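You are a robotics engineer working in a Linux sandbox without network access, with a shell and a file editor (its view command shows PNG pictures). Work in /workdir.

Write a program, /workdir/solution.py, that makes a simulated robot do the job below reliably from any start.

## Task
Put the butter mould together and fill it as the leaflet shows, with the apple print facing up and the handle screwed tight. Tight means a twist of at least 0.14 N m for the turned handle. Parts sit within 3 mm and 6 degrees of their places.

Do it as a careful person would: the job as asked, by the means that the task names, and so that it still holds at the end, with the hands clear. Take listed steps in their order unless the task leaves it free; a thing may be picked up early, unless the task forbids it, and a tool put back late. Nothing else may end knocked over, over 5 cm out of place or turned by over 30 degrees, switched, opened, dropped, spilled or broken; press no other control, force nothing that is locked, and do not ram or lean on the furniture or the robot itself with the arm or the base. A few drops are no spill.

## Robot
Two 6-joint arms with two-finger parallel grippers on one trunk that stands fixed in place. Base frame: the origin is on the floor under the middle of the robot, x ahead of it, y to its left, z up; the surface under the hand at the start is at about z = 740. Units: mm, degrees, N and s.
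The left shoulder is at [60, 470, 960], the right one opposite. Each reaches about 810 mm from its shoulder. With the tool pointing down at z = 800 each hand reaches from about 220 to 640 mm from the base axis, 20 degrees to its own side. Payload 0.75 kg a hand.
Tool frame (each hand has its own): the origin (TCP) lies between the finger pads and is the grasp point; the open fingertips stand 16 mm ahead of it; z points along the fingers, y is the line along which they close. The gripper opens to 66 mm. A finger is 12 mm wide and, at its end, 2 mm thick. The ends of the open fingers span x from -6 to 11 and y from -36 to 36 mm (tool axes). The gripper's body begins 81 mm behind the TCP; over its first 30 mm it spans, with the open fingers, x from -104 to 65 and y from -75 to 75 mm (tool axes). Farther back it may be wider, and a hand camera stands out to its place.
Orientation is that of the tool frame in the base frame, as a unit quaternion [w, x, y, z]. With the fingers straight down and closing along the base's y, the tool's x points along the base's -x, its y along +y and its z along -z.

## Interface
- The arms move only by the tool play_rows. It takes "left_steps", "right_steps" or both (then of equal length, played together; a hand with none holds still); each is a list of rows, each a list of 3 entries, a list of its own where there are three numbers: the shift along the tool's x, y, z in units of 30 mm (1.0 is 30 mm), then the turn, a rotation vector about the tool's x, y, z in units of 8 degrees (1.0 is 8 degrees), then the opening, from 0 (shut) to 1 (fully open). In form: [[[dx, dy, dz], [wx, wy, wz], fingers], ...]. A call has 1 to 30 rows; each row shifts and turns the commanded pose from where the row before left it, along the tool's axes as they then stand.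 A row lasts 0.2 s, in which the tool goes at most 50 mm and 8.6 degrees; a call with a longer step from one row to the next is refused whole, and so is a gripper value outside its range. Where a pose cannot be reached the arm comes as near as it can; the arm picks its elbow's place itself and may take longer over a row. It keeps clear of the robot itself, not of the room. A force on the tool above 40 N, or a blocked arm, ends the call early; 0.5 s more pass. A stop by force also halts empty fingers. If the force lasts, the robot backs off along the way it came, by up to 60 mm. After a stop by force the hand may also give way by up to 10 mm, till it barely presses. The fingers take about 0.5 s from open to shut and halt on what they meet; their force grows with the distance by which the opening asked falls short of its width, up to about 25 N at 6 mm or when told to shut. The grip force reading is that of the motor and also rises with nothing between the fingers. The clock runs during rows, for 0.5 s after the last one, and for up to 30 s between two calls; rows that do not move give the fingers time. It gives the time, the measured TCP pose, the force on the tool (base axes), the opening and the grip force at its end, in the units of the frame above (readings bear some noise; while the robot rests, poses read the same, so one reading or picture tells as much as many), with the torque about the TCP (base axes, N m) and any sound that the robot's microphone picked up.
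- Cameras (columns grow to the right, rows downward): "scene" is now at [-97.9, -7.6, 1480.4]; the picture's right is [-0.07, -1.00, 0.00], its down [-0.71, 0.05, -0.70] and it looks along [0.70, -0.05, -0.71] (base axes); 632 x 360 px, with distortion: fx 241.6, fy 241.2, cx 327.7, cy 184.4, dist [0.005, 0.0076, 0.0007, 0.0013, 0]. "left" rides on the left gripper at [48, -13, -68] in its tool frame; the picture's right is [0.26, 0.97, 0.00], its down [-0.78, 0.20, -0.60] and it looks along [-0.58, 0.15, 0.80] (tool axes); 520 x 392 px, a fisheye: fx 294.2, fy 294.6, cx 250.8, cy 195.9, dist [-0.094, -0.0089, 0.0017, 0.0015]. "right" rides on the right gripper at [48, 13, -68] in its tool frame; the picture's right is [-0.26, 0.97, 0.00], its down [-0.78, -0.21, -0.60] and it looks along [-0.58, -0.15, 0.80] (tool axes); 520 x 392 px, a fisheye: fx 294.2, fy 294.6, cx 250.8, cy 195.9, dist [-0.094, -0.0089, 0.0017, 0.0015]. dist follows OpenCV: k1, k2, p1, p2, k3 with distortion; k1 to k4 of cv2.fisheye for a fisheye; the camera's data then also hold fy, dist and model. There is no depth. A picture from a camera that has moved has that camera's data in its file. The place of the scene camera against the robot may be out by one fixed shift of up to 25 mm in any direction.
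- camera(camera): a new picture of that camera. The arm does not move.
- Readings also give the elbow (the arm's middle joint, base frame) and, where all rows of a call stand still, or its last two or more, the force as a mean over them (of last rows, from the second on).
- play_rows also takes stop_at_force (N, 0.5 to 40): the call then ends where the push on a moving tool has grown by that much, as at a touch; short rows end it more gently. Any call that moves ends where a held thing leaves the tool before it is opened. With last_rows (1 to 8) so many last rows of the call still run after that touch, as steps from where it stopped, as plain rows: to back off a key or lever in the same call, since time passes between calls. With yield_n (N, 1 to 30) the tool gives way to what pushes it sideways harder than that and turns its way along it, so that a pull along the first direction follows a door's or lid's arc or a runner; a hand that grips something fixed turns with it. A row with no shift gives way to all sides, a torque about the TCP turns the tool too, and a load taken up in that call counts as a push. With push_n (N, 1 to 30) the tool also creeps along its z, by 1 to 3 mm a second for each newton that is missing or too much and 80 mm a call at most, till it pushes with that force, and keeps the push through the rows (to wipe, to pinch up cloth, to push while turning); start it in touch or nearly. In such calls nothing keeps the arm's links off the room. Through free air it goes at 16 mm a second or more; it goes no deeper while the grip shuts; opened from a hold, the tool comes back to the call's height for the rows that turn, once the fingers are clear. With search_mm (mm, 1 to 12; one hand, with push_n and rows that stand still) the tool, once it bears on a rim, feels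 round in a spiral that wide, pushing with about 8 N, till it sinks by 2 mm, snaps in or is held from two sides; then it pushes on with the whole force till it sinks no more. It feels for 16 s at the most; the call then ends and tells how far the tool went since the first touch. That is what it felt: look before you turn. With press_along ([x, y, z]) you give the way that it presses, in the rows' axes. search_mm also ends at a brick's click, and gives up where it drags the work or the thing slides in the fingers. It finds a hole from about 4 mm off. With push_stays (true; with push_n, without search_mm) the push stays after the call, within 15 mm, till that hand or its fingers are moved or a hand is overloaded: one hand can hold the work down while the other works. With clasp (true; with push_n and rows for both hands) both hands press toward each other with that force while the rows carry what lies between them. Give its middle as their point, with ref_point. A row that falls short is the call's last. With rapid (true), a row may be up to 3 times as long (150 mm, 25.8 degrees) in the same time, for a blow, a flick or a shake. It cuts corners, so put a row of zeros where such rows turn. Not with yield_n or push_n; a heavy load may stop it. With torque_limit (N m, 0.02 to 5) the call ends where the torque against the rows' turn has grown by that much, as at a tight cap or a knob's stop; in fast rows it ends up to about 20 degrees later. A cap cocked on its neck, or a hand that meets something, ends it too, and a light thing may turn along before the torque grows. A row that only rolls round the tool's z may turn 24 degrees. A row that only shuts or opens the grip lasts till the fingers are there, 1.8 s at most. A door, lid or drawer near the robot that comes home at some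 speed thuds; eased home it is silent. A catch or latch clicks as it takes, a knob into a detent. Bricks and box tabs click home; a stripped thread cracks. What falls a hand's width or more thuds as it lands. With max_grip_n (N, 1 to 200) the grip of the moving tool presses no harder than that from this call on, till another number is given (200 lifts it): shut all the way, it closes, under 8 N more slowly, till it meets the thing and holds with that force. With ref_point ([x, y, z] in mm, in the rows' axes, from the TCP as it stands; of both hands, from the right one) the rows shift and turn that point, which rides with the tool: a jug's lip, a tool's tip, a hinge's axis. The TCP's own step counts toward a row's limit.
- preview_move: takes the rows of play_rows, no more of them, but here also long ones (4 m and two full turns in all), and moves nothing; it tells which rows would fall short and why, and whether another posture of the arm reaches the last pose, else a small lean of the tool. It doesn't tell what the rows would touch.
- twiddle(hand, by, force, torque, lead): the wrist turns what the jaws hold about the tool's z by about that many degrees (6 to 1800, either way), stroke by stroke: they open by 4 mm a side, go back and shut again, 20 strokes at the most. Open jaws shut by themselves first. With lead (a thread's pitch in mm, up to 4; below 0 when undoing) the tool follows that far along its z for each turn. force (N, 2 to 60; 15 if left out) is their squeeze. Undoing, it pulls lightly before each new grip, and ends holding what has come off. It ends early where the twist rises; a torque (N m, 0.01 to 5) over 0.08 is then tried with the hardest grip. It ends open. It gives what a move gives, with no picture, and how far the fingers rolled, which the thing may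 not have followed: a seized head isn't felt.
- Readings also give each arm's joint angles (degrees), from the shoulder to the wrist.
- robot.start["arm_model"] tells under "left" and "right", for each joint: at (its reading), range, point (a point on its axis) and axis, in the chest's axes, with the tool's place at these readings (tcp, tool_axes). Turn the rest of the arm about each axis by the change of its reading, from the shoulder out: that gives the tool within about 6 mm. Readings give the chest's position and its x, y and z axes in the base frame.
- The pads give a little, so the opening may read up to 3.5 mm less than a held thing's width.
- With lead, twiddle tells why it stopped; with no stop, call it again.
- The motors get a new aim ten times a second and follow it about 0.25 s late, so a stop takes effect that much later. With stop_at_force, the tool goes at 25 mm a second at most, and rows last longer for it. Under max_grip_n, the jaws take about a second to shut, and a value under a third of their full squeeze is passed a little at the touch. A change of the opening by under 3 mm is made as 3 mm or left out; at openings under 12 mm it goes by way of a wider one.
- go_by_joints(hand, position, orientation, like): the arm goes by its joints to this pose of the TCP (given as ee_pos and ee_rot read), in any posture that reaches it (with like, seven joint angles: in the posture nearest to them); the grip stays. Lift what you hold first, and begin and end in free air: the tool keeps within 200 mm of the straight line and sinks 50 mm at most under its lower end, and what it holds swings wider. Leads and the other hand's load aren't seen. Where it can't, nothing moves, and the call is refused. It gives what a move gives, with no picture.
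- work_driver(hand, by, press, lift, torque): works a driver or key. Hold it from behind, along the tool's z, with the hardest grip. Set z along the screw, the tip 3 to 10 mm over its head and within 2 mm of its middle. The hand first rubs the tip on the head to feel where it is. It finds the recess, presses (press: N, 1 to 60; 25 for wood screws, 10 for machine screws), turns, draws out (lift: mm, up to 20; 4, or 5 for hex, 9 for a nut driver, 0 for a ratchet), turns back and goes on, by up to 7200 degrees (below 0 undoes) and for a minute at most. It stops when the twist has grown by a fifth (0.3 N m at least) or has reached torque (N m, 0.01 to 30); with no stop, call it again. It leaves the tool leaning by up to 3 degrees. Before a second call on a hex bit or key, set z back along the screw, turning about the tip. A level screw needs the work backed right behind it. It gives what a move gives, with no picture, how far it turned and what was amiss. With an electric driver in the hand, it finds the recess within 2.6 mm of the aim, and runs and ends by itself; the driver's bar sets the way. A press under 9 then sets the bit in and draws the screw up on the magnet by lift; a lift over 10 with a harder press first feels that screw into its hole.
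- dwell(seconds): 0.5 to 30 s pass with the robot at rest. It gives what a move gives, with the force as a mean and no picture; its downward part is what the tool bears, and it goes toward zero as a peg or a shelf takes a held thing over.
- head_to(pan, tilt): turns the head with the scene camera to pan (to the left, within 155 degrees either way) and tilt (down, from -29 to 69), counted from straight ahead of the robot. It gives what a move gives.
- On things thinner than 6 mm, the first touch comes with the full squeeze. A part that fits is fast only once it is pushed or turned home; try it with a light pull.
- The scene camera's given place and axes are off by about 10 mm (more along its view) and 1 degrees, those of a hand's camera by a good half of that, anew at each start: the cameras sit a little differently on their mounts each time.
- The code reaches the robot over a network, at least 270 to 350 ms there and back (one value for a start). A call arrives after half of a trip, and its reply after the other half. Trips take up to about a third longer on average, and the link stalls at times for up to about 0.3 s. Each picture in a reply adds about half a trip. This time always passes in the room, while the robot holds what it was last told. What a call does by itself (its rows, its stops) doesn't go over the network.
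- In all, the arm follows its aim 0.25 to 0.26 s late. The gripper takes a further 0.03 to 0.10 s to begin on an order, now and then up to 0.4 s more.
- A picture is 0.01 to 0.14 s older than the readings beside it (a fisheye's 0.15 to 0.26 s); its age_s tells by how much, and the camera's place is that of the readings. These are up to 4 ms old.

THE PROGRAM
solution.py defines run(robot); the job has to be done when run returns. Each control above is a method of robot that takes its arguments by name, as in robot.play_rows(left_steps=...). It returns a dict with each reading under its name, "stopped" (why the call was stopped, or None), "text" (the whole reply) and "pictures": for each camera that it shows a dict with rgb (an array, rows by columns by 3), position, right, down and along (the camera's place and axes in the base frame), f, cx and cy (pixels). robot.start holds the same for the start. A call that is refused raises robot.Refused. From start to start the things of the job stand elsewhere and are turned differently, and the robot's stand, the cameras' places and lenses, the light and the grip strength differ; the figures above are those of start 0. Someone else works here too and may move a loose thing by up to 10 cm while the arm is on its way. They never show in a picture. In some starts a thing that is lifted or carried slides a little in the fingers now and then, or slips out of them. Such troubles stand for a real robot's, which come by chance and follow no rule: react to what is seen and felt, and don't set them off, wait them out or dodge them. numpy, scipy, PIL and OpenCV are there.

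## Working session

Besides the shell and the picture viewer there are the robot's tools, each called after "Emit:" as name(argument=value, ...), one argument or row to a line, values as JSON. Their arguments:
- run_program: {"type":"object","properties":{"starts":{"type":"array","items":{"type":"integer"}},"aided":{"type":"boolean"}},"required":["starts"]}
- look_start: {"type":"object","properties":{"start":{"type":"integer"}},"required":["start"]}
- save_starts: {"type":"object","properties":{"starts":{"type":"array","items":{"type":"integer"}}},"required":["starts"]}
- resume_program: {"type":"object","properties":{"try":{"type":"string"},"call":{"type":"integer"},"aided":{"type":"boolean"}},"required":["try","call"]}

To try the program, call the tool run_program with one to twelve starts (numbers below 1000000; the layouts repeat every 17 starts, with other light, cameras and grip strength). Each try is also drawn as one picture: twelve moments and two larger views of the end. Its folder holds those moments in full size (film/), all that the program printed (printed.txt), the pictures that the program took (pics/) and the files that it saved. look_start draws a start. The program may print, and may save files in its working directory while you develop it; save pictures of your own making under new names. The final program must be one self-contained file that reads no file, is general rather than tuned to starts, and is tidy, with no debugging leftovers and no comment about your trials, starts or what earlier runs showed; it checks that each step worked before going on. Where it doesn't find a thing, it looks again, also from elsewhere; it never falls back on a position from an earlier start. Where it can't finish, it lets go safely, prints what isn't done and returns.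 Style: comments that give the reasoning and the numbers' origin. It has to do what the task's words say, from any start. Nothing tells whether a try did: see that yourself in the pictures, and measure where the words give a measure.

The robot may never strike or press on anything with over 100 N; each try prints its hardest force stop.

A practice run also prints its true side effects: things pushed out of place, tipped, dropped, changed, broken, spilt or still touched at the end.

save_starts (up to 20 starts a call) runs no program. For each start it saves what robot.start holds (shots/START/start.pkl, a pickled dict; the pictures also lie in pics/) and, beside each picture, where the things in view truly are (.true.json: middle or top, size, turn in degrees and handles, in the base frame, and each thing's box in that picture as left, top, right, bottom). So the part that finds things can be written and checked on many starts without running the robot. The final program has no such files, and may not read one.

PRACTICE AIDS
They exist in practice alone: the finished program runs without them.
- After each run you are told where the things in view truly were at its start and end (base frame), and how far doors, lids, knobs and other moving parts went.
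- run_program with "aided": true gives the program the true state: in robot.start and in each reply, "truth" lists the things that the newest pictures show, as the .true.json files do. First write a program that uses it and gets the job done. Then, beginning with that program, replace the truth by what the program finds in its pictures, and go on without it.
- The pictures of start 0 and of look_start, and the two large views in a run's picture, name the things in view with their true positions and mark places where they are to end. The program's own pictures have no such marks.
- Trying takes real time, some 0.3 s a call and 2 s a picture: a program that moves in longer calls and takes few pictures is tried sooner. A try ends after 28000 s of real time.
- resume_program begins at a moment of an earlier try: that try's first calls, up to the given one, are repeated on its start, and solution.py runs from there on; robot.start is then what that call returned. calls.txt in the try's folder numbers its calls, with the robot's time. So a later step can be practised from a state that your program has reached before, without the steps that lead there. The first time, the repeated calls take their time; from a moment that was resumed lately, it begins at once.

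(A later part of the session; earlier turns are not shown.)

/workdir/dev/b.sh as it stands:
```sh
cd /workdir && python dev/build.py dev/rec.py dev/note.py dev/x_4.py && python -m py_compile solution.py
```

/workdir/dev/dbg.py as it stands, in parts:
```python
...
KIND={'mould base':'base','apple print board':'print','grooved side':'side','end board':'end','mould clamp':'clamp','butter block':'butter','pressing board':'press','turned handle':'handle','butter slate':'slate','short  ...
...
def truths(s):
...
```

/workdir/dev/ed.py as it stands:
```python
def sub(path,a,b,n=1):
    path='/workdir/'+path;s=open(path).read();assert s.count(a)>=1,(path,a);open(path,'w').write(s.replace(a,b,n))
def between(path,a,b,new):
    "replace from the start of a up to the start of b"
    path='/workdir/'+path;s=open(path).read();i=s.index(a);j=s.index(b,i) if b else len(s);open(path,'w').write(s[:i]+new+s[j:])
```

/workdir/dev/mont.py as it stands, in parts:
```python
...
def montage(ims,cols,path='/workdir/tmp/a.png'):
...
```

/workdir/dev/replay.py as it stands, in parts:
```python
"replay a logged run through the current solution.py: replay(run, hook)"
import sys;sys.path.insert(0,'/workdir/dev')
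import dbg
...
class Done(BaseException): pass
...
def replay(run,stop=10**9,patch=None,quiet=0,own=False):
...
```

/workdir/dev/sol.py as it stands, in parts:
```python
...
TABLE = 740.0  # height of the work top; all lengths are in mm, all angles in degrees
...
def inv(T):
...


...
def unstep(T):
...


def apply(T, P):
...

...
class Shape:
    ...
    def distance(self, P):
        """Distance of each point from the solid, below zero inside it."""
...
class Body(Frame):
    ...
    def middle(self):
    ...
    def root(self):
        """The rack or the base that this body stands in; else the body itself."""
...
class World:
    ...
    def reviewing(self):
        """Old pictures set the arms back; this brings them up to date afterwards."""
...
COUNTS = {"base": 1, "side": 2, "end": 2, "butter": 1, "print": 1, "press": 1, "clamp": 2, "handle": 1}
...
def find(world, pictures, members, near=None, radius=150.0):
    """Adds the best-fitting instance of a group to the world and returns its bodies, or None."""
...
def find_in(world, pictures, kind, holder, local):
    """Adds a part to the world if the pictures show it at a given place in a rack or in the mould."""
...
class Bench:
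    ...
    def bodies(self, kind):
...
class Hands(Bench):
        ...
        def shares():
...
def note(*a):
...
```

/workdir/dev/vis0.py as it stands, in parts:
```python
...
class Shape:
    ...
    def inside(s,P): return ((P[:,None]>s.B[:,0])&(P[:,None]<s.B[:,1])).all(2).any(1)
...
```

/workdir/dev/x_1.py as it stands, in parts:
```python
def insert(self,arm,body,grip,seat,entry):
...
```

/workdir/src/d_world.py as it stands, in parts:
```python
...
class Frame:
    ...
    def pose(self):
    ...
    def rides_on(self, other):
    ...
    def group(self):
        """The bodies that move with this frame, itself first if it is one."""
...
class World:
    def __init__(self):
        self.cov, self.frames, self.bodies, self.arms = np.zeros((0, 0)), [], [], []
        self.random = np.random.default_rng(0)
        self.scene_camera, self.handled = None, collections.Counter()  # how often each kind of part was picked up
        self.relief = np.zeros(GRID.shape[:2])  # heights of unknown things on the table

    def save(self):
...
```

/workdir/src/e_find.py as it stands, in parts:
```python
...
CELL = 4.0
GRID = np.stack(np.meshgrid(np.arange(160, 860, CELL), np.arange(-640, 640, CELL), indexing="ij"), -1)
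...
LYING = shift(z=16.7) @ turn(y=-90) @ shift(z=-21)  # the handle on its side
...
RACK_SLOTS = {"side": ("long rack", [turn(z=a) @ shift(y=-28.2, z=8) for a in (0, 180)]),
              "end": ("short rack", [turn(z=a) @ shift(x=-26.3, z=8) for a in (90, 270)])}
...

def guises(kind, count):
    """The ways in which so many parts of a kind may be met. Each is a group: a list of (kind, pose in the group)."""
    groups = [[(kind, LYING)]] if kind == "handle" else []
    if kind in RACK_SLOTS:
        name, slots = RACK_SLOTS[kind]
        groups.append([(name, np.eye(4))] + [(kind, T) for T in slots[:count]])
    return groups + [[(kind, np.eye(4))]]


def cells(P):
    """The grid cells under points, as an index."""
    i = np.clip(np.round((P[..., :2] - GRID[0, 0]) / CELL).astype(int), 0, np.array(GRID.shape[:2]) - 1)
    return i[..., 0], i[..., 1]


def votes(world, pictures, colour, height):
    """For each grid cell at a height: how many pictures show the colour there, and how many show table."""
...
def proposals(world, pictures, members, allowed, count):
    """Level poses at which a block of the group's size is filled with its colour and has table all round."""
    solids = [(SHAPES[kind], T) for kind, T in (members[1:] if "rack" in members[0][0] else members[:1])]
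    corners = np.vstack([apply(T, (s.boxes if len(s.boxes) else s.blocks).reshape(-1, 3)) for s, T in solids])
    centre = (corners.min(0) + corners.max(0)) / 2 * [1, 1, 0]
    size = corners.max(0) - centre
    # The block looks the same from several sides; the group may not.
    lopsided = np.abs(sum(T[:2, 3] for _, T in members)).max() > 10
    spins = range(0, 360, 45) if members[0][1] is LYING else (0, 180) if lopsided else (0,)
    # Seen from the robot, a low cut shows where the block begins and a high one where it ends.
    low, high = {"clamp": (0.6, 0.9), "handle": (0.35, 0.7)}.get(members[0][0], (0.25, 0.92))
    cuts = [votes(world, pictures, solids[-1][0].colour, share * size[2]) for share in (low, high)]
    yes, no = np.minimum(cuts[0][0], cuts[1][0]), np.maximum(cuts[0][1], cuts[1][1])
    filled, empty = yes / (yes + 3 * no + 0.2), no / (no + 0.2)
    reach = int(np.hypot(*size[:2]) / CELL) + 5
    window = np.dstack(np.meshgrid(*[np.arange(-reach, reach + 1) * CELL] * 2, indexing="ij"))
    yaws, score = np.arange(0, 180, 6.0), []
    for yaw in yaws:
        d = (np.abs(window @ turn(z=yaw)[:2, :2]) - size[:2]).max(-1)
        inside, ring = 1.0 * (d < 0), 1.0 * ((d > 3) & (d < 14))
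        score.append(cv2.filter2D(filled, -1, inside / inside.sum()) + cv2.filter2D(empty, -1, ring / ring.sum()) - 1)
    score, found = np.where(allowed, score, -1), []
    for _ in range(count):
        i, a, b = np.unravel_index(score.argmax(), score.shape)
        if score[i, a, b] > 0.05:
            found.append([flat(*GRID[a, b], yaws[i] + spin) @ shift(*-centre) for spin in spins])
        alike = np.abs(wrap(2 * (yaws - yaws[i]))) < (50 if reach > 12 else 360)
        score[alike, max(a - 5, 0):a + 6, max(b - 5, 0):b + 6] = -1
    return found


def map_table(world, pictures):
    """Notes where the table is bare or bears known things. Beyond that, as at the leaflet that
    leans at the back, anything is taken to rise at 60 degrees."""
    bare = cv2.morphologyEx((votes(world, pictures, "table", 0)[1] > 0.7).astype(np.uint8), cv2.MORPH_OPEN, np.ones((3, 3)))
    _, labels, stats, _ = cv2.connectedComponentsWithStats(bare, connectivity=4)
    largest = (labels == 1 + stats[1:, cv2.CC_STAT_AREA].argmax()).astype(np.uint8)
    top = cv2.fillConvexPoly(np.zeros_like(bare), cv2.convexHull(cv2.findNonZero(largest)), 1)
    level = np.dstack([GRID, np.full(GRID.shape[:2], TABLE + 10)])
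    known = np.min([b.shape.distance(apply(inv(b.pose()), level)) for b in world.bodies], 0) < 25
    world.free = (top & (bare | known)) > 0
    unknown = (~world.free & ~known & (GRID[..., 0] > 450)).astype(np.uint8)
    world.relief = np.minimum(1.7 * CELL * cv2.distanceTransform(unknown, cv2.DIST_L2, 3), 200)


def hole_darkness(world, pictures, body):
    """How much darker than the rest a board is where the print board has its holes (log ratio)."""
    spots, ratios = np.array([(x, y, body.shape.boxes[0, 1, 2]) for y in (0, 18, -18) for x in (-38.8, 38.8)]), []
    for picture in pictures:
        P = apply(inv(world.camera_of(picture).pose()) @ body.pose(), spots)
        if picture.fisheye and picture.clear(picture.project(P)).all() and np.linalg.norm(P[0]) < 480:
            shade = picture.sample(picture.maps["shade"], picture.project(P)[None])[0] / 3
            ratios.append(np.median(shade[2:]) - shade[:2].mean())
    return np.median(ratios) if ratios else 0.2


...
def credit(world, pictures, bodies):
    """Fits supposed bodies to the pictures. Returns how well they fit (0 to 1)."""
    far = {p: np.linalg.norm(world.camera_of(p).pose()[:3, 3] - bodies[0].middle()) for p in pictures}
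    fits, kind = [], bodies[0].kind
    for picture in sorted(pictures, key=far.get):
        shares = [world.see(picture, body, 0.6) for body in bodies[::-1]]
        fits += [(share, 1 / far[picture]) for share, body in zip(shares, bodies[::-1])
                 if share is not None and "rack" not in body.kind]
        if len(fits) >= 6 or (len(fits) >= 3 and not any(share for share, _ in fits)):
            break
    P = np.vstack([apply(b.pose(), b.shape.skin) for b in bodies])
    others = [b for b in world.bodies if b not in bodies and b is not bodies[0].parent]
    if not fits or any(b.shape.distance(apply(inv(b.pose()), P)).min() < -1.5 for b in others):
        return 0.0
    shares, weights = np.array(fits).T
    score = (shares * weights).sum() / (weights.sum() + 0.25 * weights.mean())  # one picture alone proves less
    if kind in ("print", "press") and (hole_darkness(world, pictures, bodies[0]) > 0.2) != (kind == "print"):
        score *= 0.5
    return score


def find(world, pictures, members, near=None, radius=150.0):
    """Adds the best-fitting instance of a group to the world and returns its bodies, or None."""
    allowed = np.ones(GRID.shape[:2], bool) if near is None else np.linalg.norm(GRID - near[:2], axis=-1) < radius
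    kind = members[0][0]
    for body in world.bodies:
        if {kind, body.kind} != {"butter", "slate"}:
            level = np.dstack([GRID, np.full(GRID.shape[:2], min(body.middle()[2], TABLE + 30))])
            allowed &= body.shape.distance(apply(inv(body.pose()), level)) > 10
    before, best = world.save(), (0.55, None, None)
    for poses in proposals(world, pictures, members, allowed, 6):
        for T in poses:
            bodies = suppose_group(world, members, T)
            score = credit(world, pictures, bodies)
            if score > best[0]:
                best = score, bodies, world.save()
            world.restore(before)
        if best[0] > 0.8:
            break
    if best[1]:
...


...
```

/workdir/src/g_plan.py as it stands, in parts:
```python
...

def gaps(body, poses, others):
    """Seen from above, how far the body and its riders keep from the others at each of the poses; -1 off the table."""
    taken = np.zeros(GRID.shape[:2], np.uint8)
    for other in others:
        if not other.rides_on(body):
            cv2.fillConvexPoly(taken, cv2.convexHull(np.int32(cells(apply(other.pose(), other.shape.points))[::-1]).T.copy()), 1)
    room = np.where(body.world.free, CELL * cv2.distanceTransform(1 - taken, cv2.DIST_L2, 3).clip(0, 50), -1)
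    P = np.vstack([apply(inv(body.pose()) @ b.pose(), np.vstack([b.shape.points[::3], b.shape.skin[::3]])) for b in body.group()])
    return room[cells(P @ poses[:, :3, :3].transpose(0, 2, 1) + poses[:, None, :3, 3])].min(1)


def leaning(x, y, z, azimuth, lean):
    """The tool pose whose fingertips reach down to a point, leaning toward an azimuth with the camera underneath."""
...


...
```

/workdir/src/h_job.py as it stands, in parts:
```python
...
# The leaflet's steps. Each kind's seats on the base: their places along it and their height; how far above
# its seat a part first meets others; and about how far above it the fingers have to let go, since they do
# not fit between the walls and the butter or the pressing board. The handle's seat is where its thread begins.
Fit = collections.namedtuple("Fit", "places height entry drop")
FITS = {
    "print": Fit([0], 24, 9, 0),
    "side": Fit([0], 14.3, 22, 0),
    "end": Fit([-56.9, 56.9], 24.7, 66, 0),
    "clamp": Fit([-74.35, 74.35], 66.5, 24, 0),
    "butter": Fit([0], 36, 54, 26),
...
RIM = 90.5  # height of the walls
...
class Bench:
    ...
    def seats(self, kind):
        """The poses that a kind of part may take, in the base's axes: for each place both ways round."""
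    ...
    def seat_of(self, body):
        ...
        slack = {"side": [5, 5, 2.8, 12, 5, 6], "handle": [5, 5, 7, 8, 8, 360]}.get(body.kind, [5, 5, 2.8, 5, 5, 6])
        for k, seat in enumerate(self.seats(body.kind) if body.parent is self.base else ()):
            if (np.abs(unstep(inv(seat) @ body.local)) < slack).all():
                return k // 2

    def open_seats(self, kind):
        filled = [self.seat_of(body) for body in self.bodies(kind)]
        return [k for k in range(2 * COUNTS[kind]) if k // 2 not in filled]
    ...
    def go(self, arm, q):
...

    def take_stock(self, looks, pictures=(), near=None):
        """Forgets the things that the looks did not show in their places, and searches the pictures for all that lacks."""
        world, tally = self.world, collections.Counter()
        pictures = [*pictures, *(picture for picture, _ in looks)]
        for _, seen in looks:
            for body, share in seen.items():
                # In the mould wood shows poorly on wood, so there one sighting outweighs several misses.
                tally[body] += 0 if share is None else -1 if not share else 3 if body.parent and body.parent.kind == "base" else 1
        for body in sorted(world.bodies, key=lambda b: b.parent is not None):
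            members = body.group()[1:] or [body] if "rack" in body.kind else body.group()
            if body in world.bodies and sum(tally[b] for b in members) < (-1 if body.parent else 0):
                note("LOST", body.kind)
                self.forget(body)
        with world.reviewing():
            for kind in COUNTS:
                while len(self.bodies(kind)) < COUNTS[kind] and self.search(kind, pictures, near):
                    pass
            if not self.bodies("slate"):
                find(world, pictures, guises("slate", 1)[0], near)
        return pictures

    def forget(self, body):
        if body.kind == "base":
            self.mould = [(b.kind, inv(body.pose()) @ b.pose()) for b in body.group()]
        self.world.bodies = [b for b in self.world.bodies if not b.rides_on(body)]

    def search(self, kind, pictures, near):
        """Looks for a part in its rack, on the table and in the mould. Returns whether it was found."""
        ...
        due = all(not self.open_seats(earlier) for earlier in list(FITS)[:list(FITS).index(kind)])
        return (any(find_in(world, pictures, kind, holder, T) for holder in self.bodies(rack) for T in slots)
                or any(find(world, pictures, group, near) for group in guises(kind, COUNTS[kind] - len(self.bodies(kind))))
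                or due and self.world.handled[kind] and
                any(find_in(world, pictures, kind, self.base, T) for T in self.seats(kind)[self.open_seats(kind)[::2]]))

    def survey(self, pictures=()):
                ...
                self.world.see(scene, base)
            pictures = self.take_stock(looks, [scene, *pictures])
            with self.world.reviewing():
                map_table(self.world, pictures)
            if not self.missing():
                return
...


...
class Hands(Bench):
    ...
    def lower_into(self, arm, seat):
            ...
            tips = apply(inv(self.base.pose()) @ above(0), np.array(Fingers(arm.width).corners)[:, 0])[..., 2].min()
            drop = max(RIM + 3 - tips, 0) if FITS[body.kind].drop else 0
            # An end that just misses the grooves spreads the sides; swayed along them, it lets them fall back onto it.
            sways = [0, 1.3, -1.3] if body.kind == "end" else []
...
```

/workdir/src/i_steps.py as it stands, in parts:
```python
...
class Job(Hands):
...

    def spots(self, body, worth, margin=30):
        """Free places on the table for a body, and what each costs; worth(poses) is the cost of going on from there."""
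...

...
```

View /workdir/tmp/a.png

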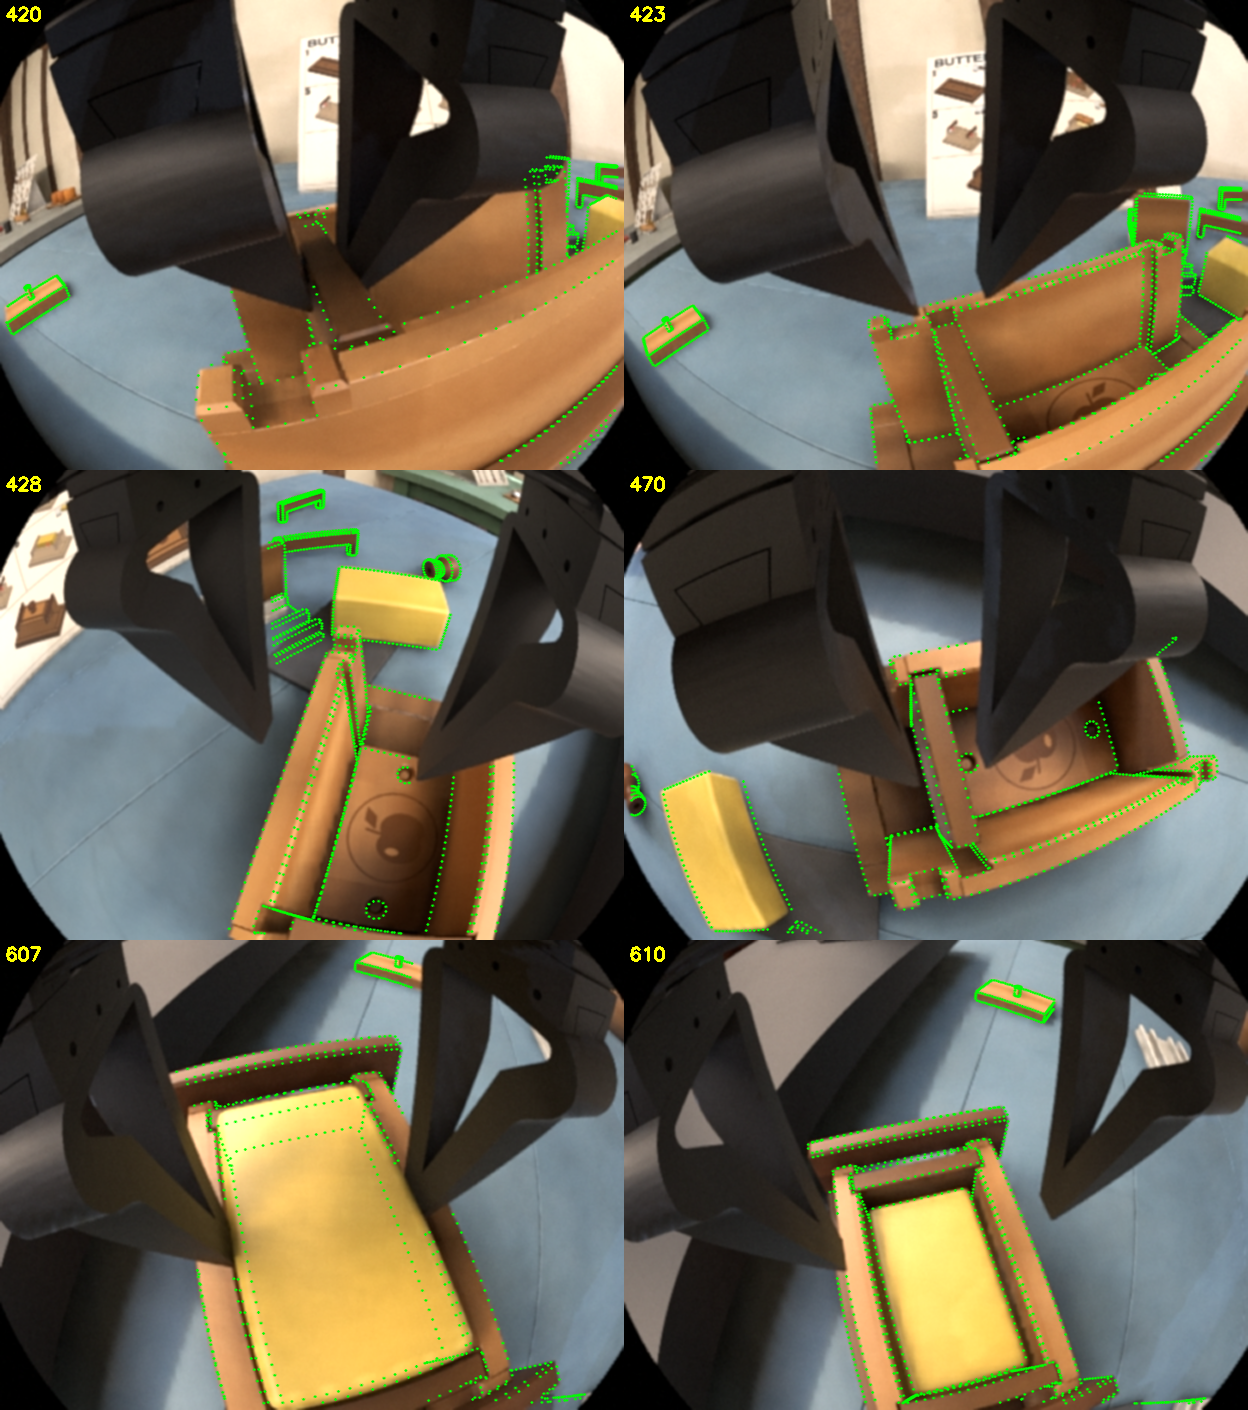

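```bash
cd /workdir && python - <<'E'
import sys;sys.path.insert(0,'dev')
from ed import *
# table map
between('src/e_find.py','def map_table','def hole_darkness','''def map_table(world, pictures):
    """Notes where the table is bare or bears known things. Beyond that, as at the leaflet that
    leans at the back, anything is taken to rise at 60 degrees."""
    bare = cv2.morphologyEx((votes(world, pictures, "table", 0)[1] > 0.7).astype(np.uint8), cv2.MORPH_OPEN, np.ones((3, 3)))
    if world.top.all():
        _, labels, stats, _ = cv2.connectedComponentsWithStats(bare, connectivity=4)
        largest = (labels == 1 + stats[1:, cv2.CC_STAT_AREA].argmax()).astype(np.uint8)
        world.top = cv2.fillConvexPoly(np.zeros_like(bare), cv2.convexHull(cv2.findNonZero(largest)), 1) > 0
    level = np.dstack([GRID, np.full(GRID.shape[:2], TABLE + 10)])
    known = np.any([b.shape.distance(apply(inv(b.pose()), level)) < 25 for b in world.bodies], 0)
    world.free |= world.top & ((bare > 0) | known)
    unknown = (~world.free & ~known & (GRID[..., 0] > 450)).astype(np.uint8)
    world.relief = np.minimum(1.7 * CELL * cv2.distanceTransform(unknown, cv2.DIST_L2, 3), 200)


''')
sub('src/d_world.py','''        self.relief = np.zeros(GRID.shape[:2])  # heights of unknown things on the table
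''','''        # Maps: the table's top, where nothing unknown stands on it, and how high unknown things may be.
        self.top, self.free, self.relief = np.ones(GRID.shape[:2], bool), np.zeros(GRID.shape[:2], bool), np.zeros(GRID.shape[:2])
''')
sub('src/e_find.py','''    allowed = np.ones(GRID.shape[:2], bool) if near is None else np.linalg.norm(GRID - near[:2], axis=-1) < radius
''','''    allowed = world.top & (near is None or np.linalg.norm(GRID - near[:2], axis=-1) < radius)
''')
sub('src/e_find.py','''    spins = range(0, 360, 45) if members[0][1] is LYING else (0, 180) if lopsided else (0,)
''','''    spins = range(0, 360, 45) if members[0][1] is LYING else (0, 180) if lopsided else (0, 90) if abs(size[0] - size[1]) < 5 else (0,)
''')
between('src/e_find.py','def guises','def cells','''def guises(kind, count):
    """The ways in which up to so many parts of a kind may be met. Each is a group: a list of (kind, pose in the group)."""
    groups = [[(kind, LYING)]] if kind == "handle" else []
    if kind in RACK_SLOTS:
        name, slots = RACK_SLOTS[kind]
        groups += [[(name, np.eye(4))] + [(kind, T) for T in slots[:n]] for n in range(count, 0, -1)]
    return groups + [[(kind, np.eye(4))]]


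''')
sub('src/e_find.py','''    fits, kind = [], bodies[0].kind
''','''    fits, rack_fits, kind = [], [0.0], bodies[0].kind
''')
sub('src/e_find.py','''        if len(fits) >= 6 or''','''        rack_fits += [shares[-1] or 0.0]
        if len(fits) >= 6 or''')
sub('src/e_find.py','''        score *= 0.5
    return score
''','''        score *= 0.5
    note("credit", [b.kind for b in bodies], score, np.array(rack_fits) * 100) if "rack" in kind else 0
    return score * (0.5 if "rack" in kind and max(rack_fits) < 0.6 else 1)
''')
between('src/g_plan.py','def gaps','def leaning','''def gaps(body, poses, others):
    """Seen from above, how far the body and its riders keep from the others and from the free table's end at each of the poses."""
    free = body.world.free.astype(np.uint8)
    for other in others:
        if not other.rides_on(body):
            cv2.fillConvexPoly(free, cv2.convexHull(np.int32(cells(apply(other.pose(), other.shape.points))[::-1]).T.copy()), 0)
    room = CELL * cv2.distanceTransform(free, cv2.DIST_L2, 3).clip(0, 50)
    P = np.vstack([apply(inv(body.pose()) @ b.pose(), np.vstack([b.shape.points[::3], b.shape.skin[::3]])) for b in body.group()])
    return room[cells(P @ poses[:, :3, :3].transpose(0, 2, 1) + poses[:, None, :3, 3])].min(1)


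''')
E
grep -n "gaps(" src/*.py
```

```text
src/g_plan.py:28:def gaps(body, poses, others):
src/i_steps.py:25:            poses = poses[gaps(body, poses, self.world.bodies) > margin]
src/i_steps.py:27:                poses = poses[gaps(body, poses, [self.base]) > 60]
src/i_steps.py:44:        room = gaps(root, np.vstack([[start], ways]), self.world.bodies)
src/i_steps.py:79:            if gaps(base, base.pose()[None], self.world.bodies)[0] > 8:
src/i_steps.py:92:        near = np.array([gaps(base, sites, [b]) < (12 if b.kind == "print" else 35) for b in movable])
src/i_steps.py:93:        fixed = gaps(base, sites, [b for b in self.world.bodies if b not in movable]) < 10
```

```bash
cd /workdir && python - <<'E'
import sys;sys.path.insert(0,'dev')
from ed import *
between('src/g_plan.py','def gaps','def leaning','''def gaps(body, poses, others, free=True):
    """Seen from above, how far the body and its riders keep from the others, and within a map's free cells, at each of the poses."""
    free = np.full(GRID.shape[:2], free, np.uint8)
    for other in others:
        if not other.rides_on(body):
            cv2.fillConvexPoly(free, cv2.convexHull(np.int32(cells(apply(other.pose(), other.shape.points))[::-1]).T.copy()), 0)
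    room = CELL * cv2.distanceTransform(free, cv2.DIST_L2, 3).clip(0, 50)
    P = np.vstack([apply(inv(body.pose()) @ b.pose(), np.vstack([b.shape.points[::3], b.shape.skin[::3]])) for b in body.group()])
    return room[cells(P @ poses[:, :3, :3].transpose(0, 2, 1) + poses[:, None, :3, 3])].min(1)


''')
f='src/i_steps.py'
sub(f,'gaps(body, poses, self.world.bodies) > margin','gaps(body, poses, self.world.bodies, self.world.free) > 30')
sub(f,'def spots(self, body, worth, margin=30)','def spots(self, body, worth)')
sub(f,'''        room = gaps(root, np.vstack([[start], ways]), self.world.bodies)
        return poses[room[1:].reshape(-1, 4).min(1) >= min(room[0], 10)]''','''        room = gaps(root, np.vstack([[start], ways]), self.world.bodies, self.world.free)
        return poses[room[1:].reshape(-1, 4).min(1) >= np.clip(room[0], CELL - 1, 10)]''')
sub(f,'''if b not in movable]) < 10''','''if b not in movable], self.world.free) < 10''')
f='src/h_job.py'
between(f,'    def take_stock','    def forget','''    def take_stock(self, looks, pictures=(), near=None):
        """Forgets the things that the looks did not show in their places, and searches the pictures for all that lacks."""
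        world, tally = self.world, collections.Counter()
        pictures = [*pictures, *(picture for picture, _ in looks)]
        for _, seen in looks:
            for body, share in seen.items():
                if share is not None and (near is None or np.linalg.norm(body.middle() - near) < 200):
                    # In the mould wood shows poorly on wood, so there one sighting outweighs several misses.
                    tally[body] += -1 if not share else 3 if body.parent and body.parent.kind == "base" else 1
        for body in sorted(world.bodies, key=lambda b: b.parent is not None):
            members = body.group()[1:] or [body] if "rack" in body.kind else body.group()
            if body in world.bodies and sum(tally[b] for b in members) < (-1 if body.parent else 0):
                note("LOST", body.kind)
                self.forget(body.root() if "rack" in body.root().kind else body)  # a rack is found best with its boards
        with world.reviewing():
            map_table(world, pictures)
            for kind in COUNTS:
                while len(self.bodies(kind)) < COUNTS[kind] and self.search(kind, pictures, near):
                    pass
            if not self.bodies("slate"):
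                find(world, pictures, guises("slate", 1)[0], near)
            map_table(world, pictures)

''')
sub(f,'''            pictures = self.take_stock(looks, [scene, *pictures])
            with self.world.reviewing():
                map_table(self.world, pictures)
''','''            self.take_stock(looks, [scene, *pictures])
''')
sub(f,'''        return (any(find_in(world, pictures, kind, holder, T) for holder in self.bodies(rack) for T in slots)
                or any(find(world, pictures, group, near) for group in guises(kind, COUNTS[kind] - len(self.bodies(kind))))
''','''        groups = guises(kind, 0 if self.bodies(rack) else COUNTS[kind] - len(self.bodies(kind)))
        return (any(find_in(world, pictures, kind, holder, T) for holder in self.bodies(rack) for T in slots)
                or any(find(world, pictures, group, near) for group in groups)
''')
sub(f,'''        for k, seat in enumerate(self.seats(body.kind) if body.parent is self.base else ()):
            if (np.abs(unstep(inv(seat) @ body.local)) < slack).all():
                return k // 2
''','''        for k, seat in enumerate(self.seats(body.kind) if body.parent is self.base else ()):
            off = unstep(inv(seat) @ body.local)
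            off[2] = max(off[2], -off[2] - 6)  # nothing can lie under its seat; that is the picture's error
            if (off * np.where(np.arange(6) == 2, 1, np.sign(off)) < slack).all():
                return k // 2
''')
sub(f,'''    "end": Fit([-56.9, 56.9], 24.7, 66, 0),''','''    "end": Fit([-56.9, 56.9], 24.7, 66, 16),''')
sub(f,'''            drop = max(RIM + 3 - tips, 0) if FITS[body.kind].drop else 0
''','''            drop = max(RIM + 3 - tips, 0) if body.kind in ("butter", "press") else FITS[body.kind].drop
''')
sub(f,'''its seat a part first meets others; and about how far above it the fingers have to let go, since they do
# not fit between the walls and the butter or the pressing board. The handle's seat is where its thread begins.''','''its seat a part first meets others; and about how far above it the fingers let go. They do not fit between
# the walls and the butter or the pressing board, and an end held further down would lever the sides over.
# The handle's seat is where its thread begins.''')
E
sh dev/b.sh; cat > tmp/r1.py <<'E'
import sys;sys.path.insert(0,'dev')
from replay import *
for run in sys.argv[1:]:
    print(run)
    G=replay(run,61,None,59)
E
python tmp/r1.py 030_start22 030_start17 | cut -c1-140
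```

```text
030_start22
[60] credit ['long rack', 'side', 'side'] 0.84 [0.0 0.0 74.6 78.3 77.3]
[60] find ['long rack', 'side', 'side'] 0.84 [577.6 351.3 749.4]
[60] credit ['short rack', 'end', 'end'] 0.0 [0.0 0.0 0.0 0.0]
[60] credit ['short rack', 'end', 'end'] 0.88 [0.0 0.0 78.7 71.1 80.0]
[60] find ['short rack', 'end', 'end'] 0.88 [580.5 -112.2 749.3]
[60] find ['butter'] 0.96 [453.8 -182.0 768.5]
[60] find ['print'] 0.87 [674.4 425.6 746.7]
[60] find ['press'] 0.85 [322.4 391.1 755.5]
[60] find ['clamp'] 0.87 [601.1 -237.8 758.7]
[60] find ['clamp'] 0.77 [740.3 -342.7 758.7]
[60] find ['handle'] 0.92 [468.1 -321.7 756.7]
[60] find ['slate'] None None
[60] site 19 [300.0 -40.0 90.0] 1.54 []
030_start17
[60] credit ['long rack', 'side', 'side'] 0.84 [0.0 0.0 71.9 70.3 74.0]
[60] find ['long rack', 'side', 'side'] 0.84 [651.3 261.7 749.3]
[60] credit ['short rack', 'end', 'end'] 0.0 [0.0 0.0 0.0 0.0]
[60] credit ['short rack', 'end', 'end'] 0.0 [0.0 0.0 0.0 0.0]
[60] credit ['short rack', 'end', 'end'] 0.0 [0.0 0.0 0.0 0.0]
[60] credit ['short rack', 'end', 'end'] 0.0 [0.0 0.0 0.0 0.0]
[60] credit ['short rack', 'end', 'end'] 0.0 [0.0 0.0 0.0 0.0]
[60] credit ['short rack', 'end', 'end'] 0.0 [0.0 0.0 0.0 0.0]
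[60] credit ['short rack', 'end', 'end'] 0.0 [0.0 0.0 0.0 0.0]
[60] credit ['short rack', 'end', 'end'] 0.0 [0.0 0.0 0.0 0.0 0.0]
[60] credit ['short rack', 'end', 'end'] 0.0 [0.0 0.0 0.0 0.0]
[60] credit ['short rack', 'end', 'end'] 0.0 [0.0 0.0 0.0 0.0]
[60] credit ['short rack', 'end', 'end'] 0.0 [0.0 0.0 0.0 0.0]
[60] credit ['short rack', 'end', 'end'] 0.91 [0.0 0.0 97.3 78.2 84.6 85.8]
[60] find ['short rack', 'end', 'end'] 0.91 [587.6 -262.8 749.3]
[60] find ['butter'] 0.94 [384.2 -116.2 761.0]
[60] find ['print'] 0.91 [414.4 124.2 746.7]
[60] find ['press'] 0.88 [504.1 368.2 755.5]
[60] find ['clamp'] 0.88 [626.0 -390.9 758.7]
[60] find ['clamp'] 0.88 [605.7 -483.1 758.7]
[60] find ['handle'] 0.89 [689.0 -264.5 756.7]
[60] find ['slate'] 0.91 [472.6 -268.1 743.5]
[60] site 19 [300.0 -40.0 90.0] 1.53 ['butter']
[60] nearer butter inf 1.49 carry right [-133.9 38.5 2.5 0.5 1.0 -78.3] 0
```

```bash
cd /workdir && ls runs | tr '\n' ' '; cat > tmp/r1.py <<'E'
import sys;sys.path.insert(0,'dev')
from replay import *
def patch(G):
    c0=G['credit']
    def credit(w,p,b):
        T=b[0].pose();s=c0(w,p,b)
        if b[0].kind in('short rack','slate'): print([x.kind for x in b],unstep(T)[[0,1,5]],unstep(b[0].pose())[[0,1,5]],round(s,2))
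        return s
    G['credit']=credit
for run in sys.argv[1:]:
    print(run)
    G=replay(run,61,patch,99)
E
python tmp/r1.py 030_start22 030_start17 | cut -c1-140; for d in runs/0[12]*; do [ -f $d/log.pkl ] && echo -n "$d:$(grep -c . $d/calls.txt) "; done
```

```text
002_start1 003_start0 004_start0 005_start13 006_start13 009_start5 010_start5 011_start12 012_start0 012_start1 012_start2 012_start4 012_start5 012_start6 012_start7 012_start9 013_start11 014_start11 015_start11 016_start20 017_start11 018_start11 019_start11 019_start14 020_start11 020_start14 021_start11 021_start14 022_start11 022_start14 022_start2 023_start11 023_start14 024_start14 025_start11 025_start14 025_start2 025_start7 026_start14 027_start14 028_start14 029_start14 030_start17 030_start22 030_start22
['short rack', 'end', 'end'] [ 580. -112.    0.] [ 580. -112.    0.] 0.0
['short rack', 'end', 'end'] [ 580. -112.   90.] [ 580.5 -112.2   83.5] 0.88
['slate'] [ 160. -352.   90.] [ 160. -352.   90.] 0.0
['slate'] [ 160. -320.   90.] [ 160. -320.   90.] 0.0
['slate'] [ 160. -376.   90.] [ 160. -376.   90.] 0.0
['slate'] [ 160. -264.   90.] [ 160. -264.   90.] 0.0
['slate'] [ 160. -288.   90.] [ 170.7 -288.2   86.4] 0.09
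['slate'] [160. 516.   6.] [160. 516.   6.] 0.0
030_start17
['short rack', 'end', 'end'] [856. 316.  48.] [856. 316.  48.] 0.0
['short rack', 'end', 'end'] [856. 316. 138.] [856. 316. 138.] 0.0
['short rack', 'end', 'end'] [856. 316. 132.] [856. 316. 132.] 0.0
['short rack', 'end', 'end'] [ 856.  316. -138.] [ 856.  316. -138.] 0.0
['short rack', 'end', 'end'] [856. 316.  90.] [856. 316.  90.] 0.0
['short rack', 'end', 'end'] [856. 316. 180.] [856. 316. 180.] 0.0
['short rack', 'end', 'end'] [856. 312.  18.] [856. 312.  18.] 0.0
['short rack', 'end', 'end'] [856. 312. 108.] [856. 312. 108.] 0.0
['short rack', 'end', 'end'] [856. 312. 162.] [856. 312. 162.] 0.0
['short rack', 'end', 'end'] [ 856.  312. -108.] [ 856.  312. -108.] 0.0
['short rack', 'end', 'end'] [ 588. -264.  162.] [ 588. -264.  162.] 0.0
['short rack', 'end', 'end'] [ 588. -264. -108.] [ 587.6 -262.8 -110.8] 0.91
['slate'] [ 472. -268.   90.] [ 472.6 -268.1   90.8] 0.91
runs/010_start5:19 runs/011_start12:38 runs/012_start0:38 runs/012_start1:38 runs/012_start2:38 runs/012_start4:38 runs/012_start5:38 runs/012_start6:38 runs/012_start7:38 runs/012_start9:38 runs/013_start11:87 runs/014_start11:86 runs/015_start11:86 runs/017_start11:195 runs/018_start11:88 runs/019_start11:91 runs/019_start14:71 runs/020_start11:151 runs/020_start14:72 runs/021_start11:269 runs/021_start14:154 runs/022_start11:223 runs/022_start14:224 runs/022_start2:223 runs/023_start11:463 runs/023_start14:461 runs/026_start14:763 runs/027_start14:464 runs/028_start14:522 runs/029_start14:538 
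```

```bash
cd /workdir && python - <<'E'
import sys;sys.path.insert(0,'dev')
from ed import *
f='src/e_find.py'
sub(f,'''    filled, empty = yes / (yes + 3 * no + 0.2), no / (no + 0.2)
''','''    filled, empty = world.top * yes / (yes + 3 * no + 0.2), no / (no + 0.2)
''')
sub(f,'''        score.append(cv2.filter2D(filled, -1, inside / inside.sum()) + cv2.filter2D(empty, -1, ring / ring.sum()) - 1)
''','''        score.append(sum(cv2.filter2D(image, -1, kernel / kernel.sum(), borderType=cv2.BORDER_CONSTANT)
                         for image, kernel in ((filled, inside), (empty, ring))) - 1)
''')
sub(f,'''        _, labels, stats, _ = cv2.connectedComponentsWithStats(bare, connectivity=4)
''','''        _, labels, stats, _ = cv2.connectedComponentsWithStats(cv2.morphologyEx(bare, cv2.MORPH_OPEN, np.ones((9, 9))))
''')
sub(f,'''    note("credit", [b.kind for b in bodies], score, np.array(rack_fits) * 100) if "rack" in kind else 0
''','')
E
sh dev/b.sh; cat > dev/sv.py <<'E'
"replays the survey of logged runs with the present program and compares with the truth"
import sys;sys.path.insert(0,'/workdir/dev')
from replay import *
maps=[]
for run in sys.argv[1:]:
    log=[]
    def patch(G):
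        c0=G['credit'];f0=G['find']
        def credit(w,p,b):
            s=c0(w,p,b);log[-1][1]+=1;return s
        def find(w,p,m,*a):
            log.append(['+'.join(k[:5] for k,_ in m),0]);r=f0(w,p,m,*a);log[-1].append('' if r else 'NONE');return r
        G['credit'],G['find']=credit,find
        def stop(s,*a): raise Done()
        G['Job'].advance=stop
    t=time.time();G=replay(run,10**6,patch,10**6);W=G['WORLD']
    T=truths(int(run.split('start')[1])%17);d=[]
    for b in W.bodies:
        c=min((np.array(t['centre'][:2])-b.middle()[:2] for t in T if KIND[t['name']]==b.kind),key=np.linalg.norm,default=None)
        if c is not None: d.append((b.kind,c))
    m=np.median([c for _,c in d],0)
    print(run,'%.0fs'%(time.time()-t),len(W.bodies),m.round(),[(k,(c-m).round().tolist()) for k,c in d if np.linalg.norm(c-m)>8],' '.join(f'{a}:{n}{r}' for a,n,r in log if n>3 or r))
    im=np.dstack([W.top*100,W.free*120,W.free*120]).astype(np.uint8)
    for b in W.bodies: im[G['cells'](apply(b.pose(),b.shape.points))]=(0,255,0)
    maps.append(cv2.resize(im[::-1,::-1],None,fx=1.3,fy=1.3,interpolation=0))
montage(maps,3)
E
python dev/sv.py 030_start22 030_start17 023_start11 023_start14 022_start2 2>&1 | cut -c1-260
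```

```text
030_start22 13s 14 [-14.   7.] [] base:6 clamp:6 handl:8
030_start17 12s 14 [-27.  -4.] [] base:6 handl:8
023_start11 12s 14 [-28.   4.] [('side', [52.0, -15.0]), ('end', [52.0, 4.0])] base:6 handl:8
023_start14 13s 14 [10. 14.] [] base:6 clamp:6 handl:8
extra 13
022_start2 13s 14 [-5. -6.] [] base:0NONE base:6 handl:8
```

View /workdir/tmp/a.png

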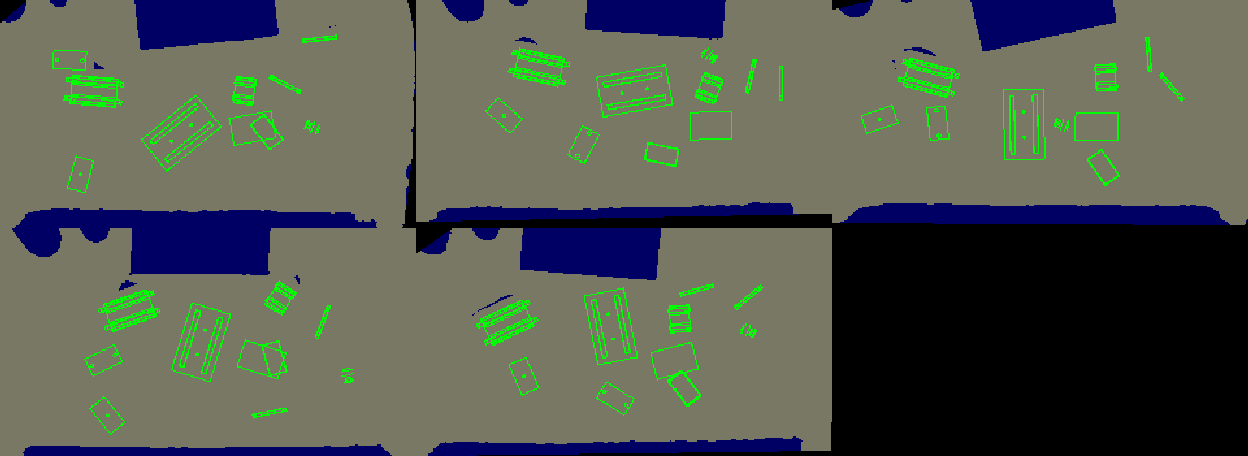

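```bash
cd /workdir; cat dev/kin.py | head -60; time python dev/kin.py 5 2>&1 | tail -30 | cut -c1-130
```

```text
"offline kinematic rehearsal of the plans on the true layouts (no pictures, ideal arms)"
from dbg import *
import sol
class KRobot:
    def __init__(s):
        s.T={k:hand_pose(330,y,1030) for k,y in(('left',150),('right',-235))};s.w={'left':66,'right':66};s.rows=0;s.start=s.reply()
    def reply(s):
        r={'stopped':None}
        for k,T in s.T.items():
            q=solve_joints(k,T);q=q-Arm.friction(Arm,q[None])[1][0];M=chain(k,q)[0];x,y,z,w=Rotation.from_matrix(M[:3,:3]).as_quat()
            r.update({k+'_ee_pos':M[:3,3],k+'_ee_rot':[w,x,y,z],k+'_gripper_width':s.w[k],k+'_force':[0,0,0],k+'_gripper_force':0})
        return r
    def play_rows(s,**kw):
        for k in s.T:
            for d,w,o in kw.get(k+'_steps',[]):
                s.T[k]=s.T[k]@step(np.r_[np.array(d)*30,np.array(w)*8]);s.w[k]=max(o*66,s.hold);s.rows+=1
        return s.reply()
    hold=0
class KJob(Job):
    def confirm(s,*a): pass
    def check_hold(s,arm): return {}
    def check_mould(s,arm): return {}
    def reach_for(s,arm,body,grip):
        s.robot.hold=0;Job.reach_for(s,arm,body,grip);s.robot.hold=grip.width
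    def screw(s,h): return True
    def inspect(s): return True
    def fit(s,arm,number):
        seat=lambda:s.base.pose()@s.seats(body.kind)[number]
        body=arm.held;f=FITS[body.kind];s.lower_into(arm,seat);body.attach(s.base);body.set_pose(seat());s.withdraw(arm)
def mk(s):
    J=KJob(KRobot());W=J.world;T=truths(s)
    for t in T:
        if 'rack' not in t['name']: Body(W,KIND[t['name']],None,truepose(t),np.zeros(6))
    for kind,(name,slots) in RACK_SLOTS.items():
        a,b=J.bodies(kind);U=a.pose()@inv(slots[0])
        if np.linalg.norm((U@slots[1]-b.pose())[:3,3])>10: U=a.pose()@turn(z=180)@inv(slots[0])
        r=Body(W,name,None,U,np.zeros(6));a.attach(r);b.attach(r)
    W.free=(GRID[...,0]>212)&(GRID[...,0]<790)&(abs(GRID[...,1])<600)
    W.relief=np.minimum(1.7*CELL*cv2.distanceTransform(((GRID[...,0]>680)&(abs(GRID[...,1]+50)<215)).astype(np.uint8),cv2.DIST_L2,3),200)
    return J
if __name__=='__main__':
    verbose='v' in sys.argv
    def note(*a):
        if a[0]=='site' and a[1] or a[0]=='nearer' and a[3]<1.3*a[2] or a[0]=='plan' and 2<a[2]<99 or verbose and a[0] in('site','nearer','plan'): print('  ',*[sol._f(x) for x in a])
    sol.note=note
    for s in [int(a) for a in sys.argv[1:] if a!='v'] or range(17):
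        J=mk(s);t0=time.time();print('layout',s)
        try:
            for n in range(25):
                if not J.advance(): break
            print('   done' if n<24 else '   LOOP',n,'acts',J.robot.rows,'rows',round(time.time()-t0),'s')
        except Trouble as e: print('   TROUBLE',e)
layout 5
   site 19 [300.0 -40.0 90.0] 1.56 []
   plan print 3.45 left [39.5 0.0 19.6 -0.0 -175.0 -0.0] 0
   plan clamp 4.83 right [0.0 3.2 44.2 104.1 104.1 -37.9] -45
   nearer handle inf 1.09 carry right [-17.0 -17.7 30.0 63.4 72.9 63.4] 0
   done 13 acts 2874 rows 5 s
real	0m5.212s
user	0m7.217s
sys	0m0.120s
```

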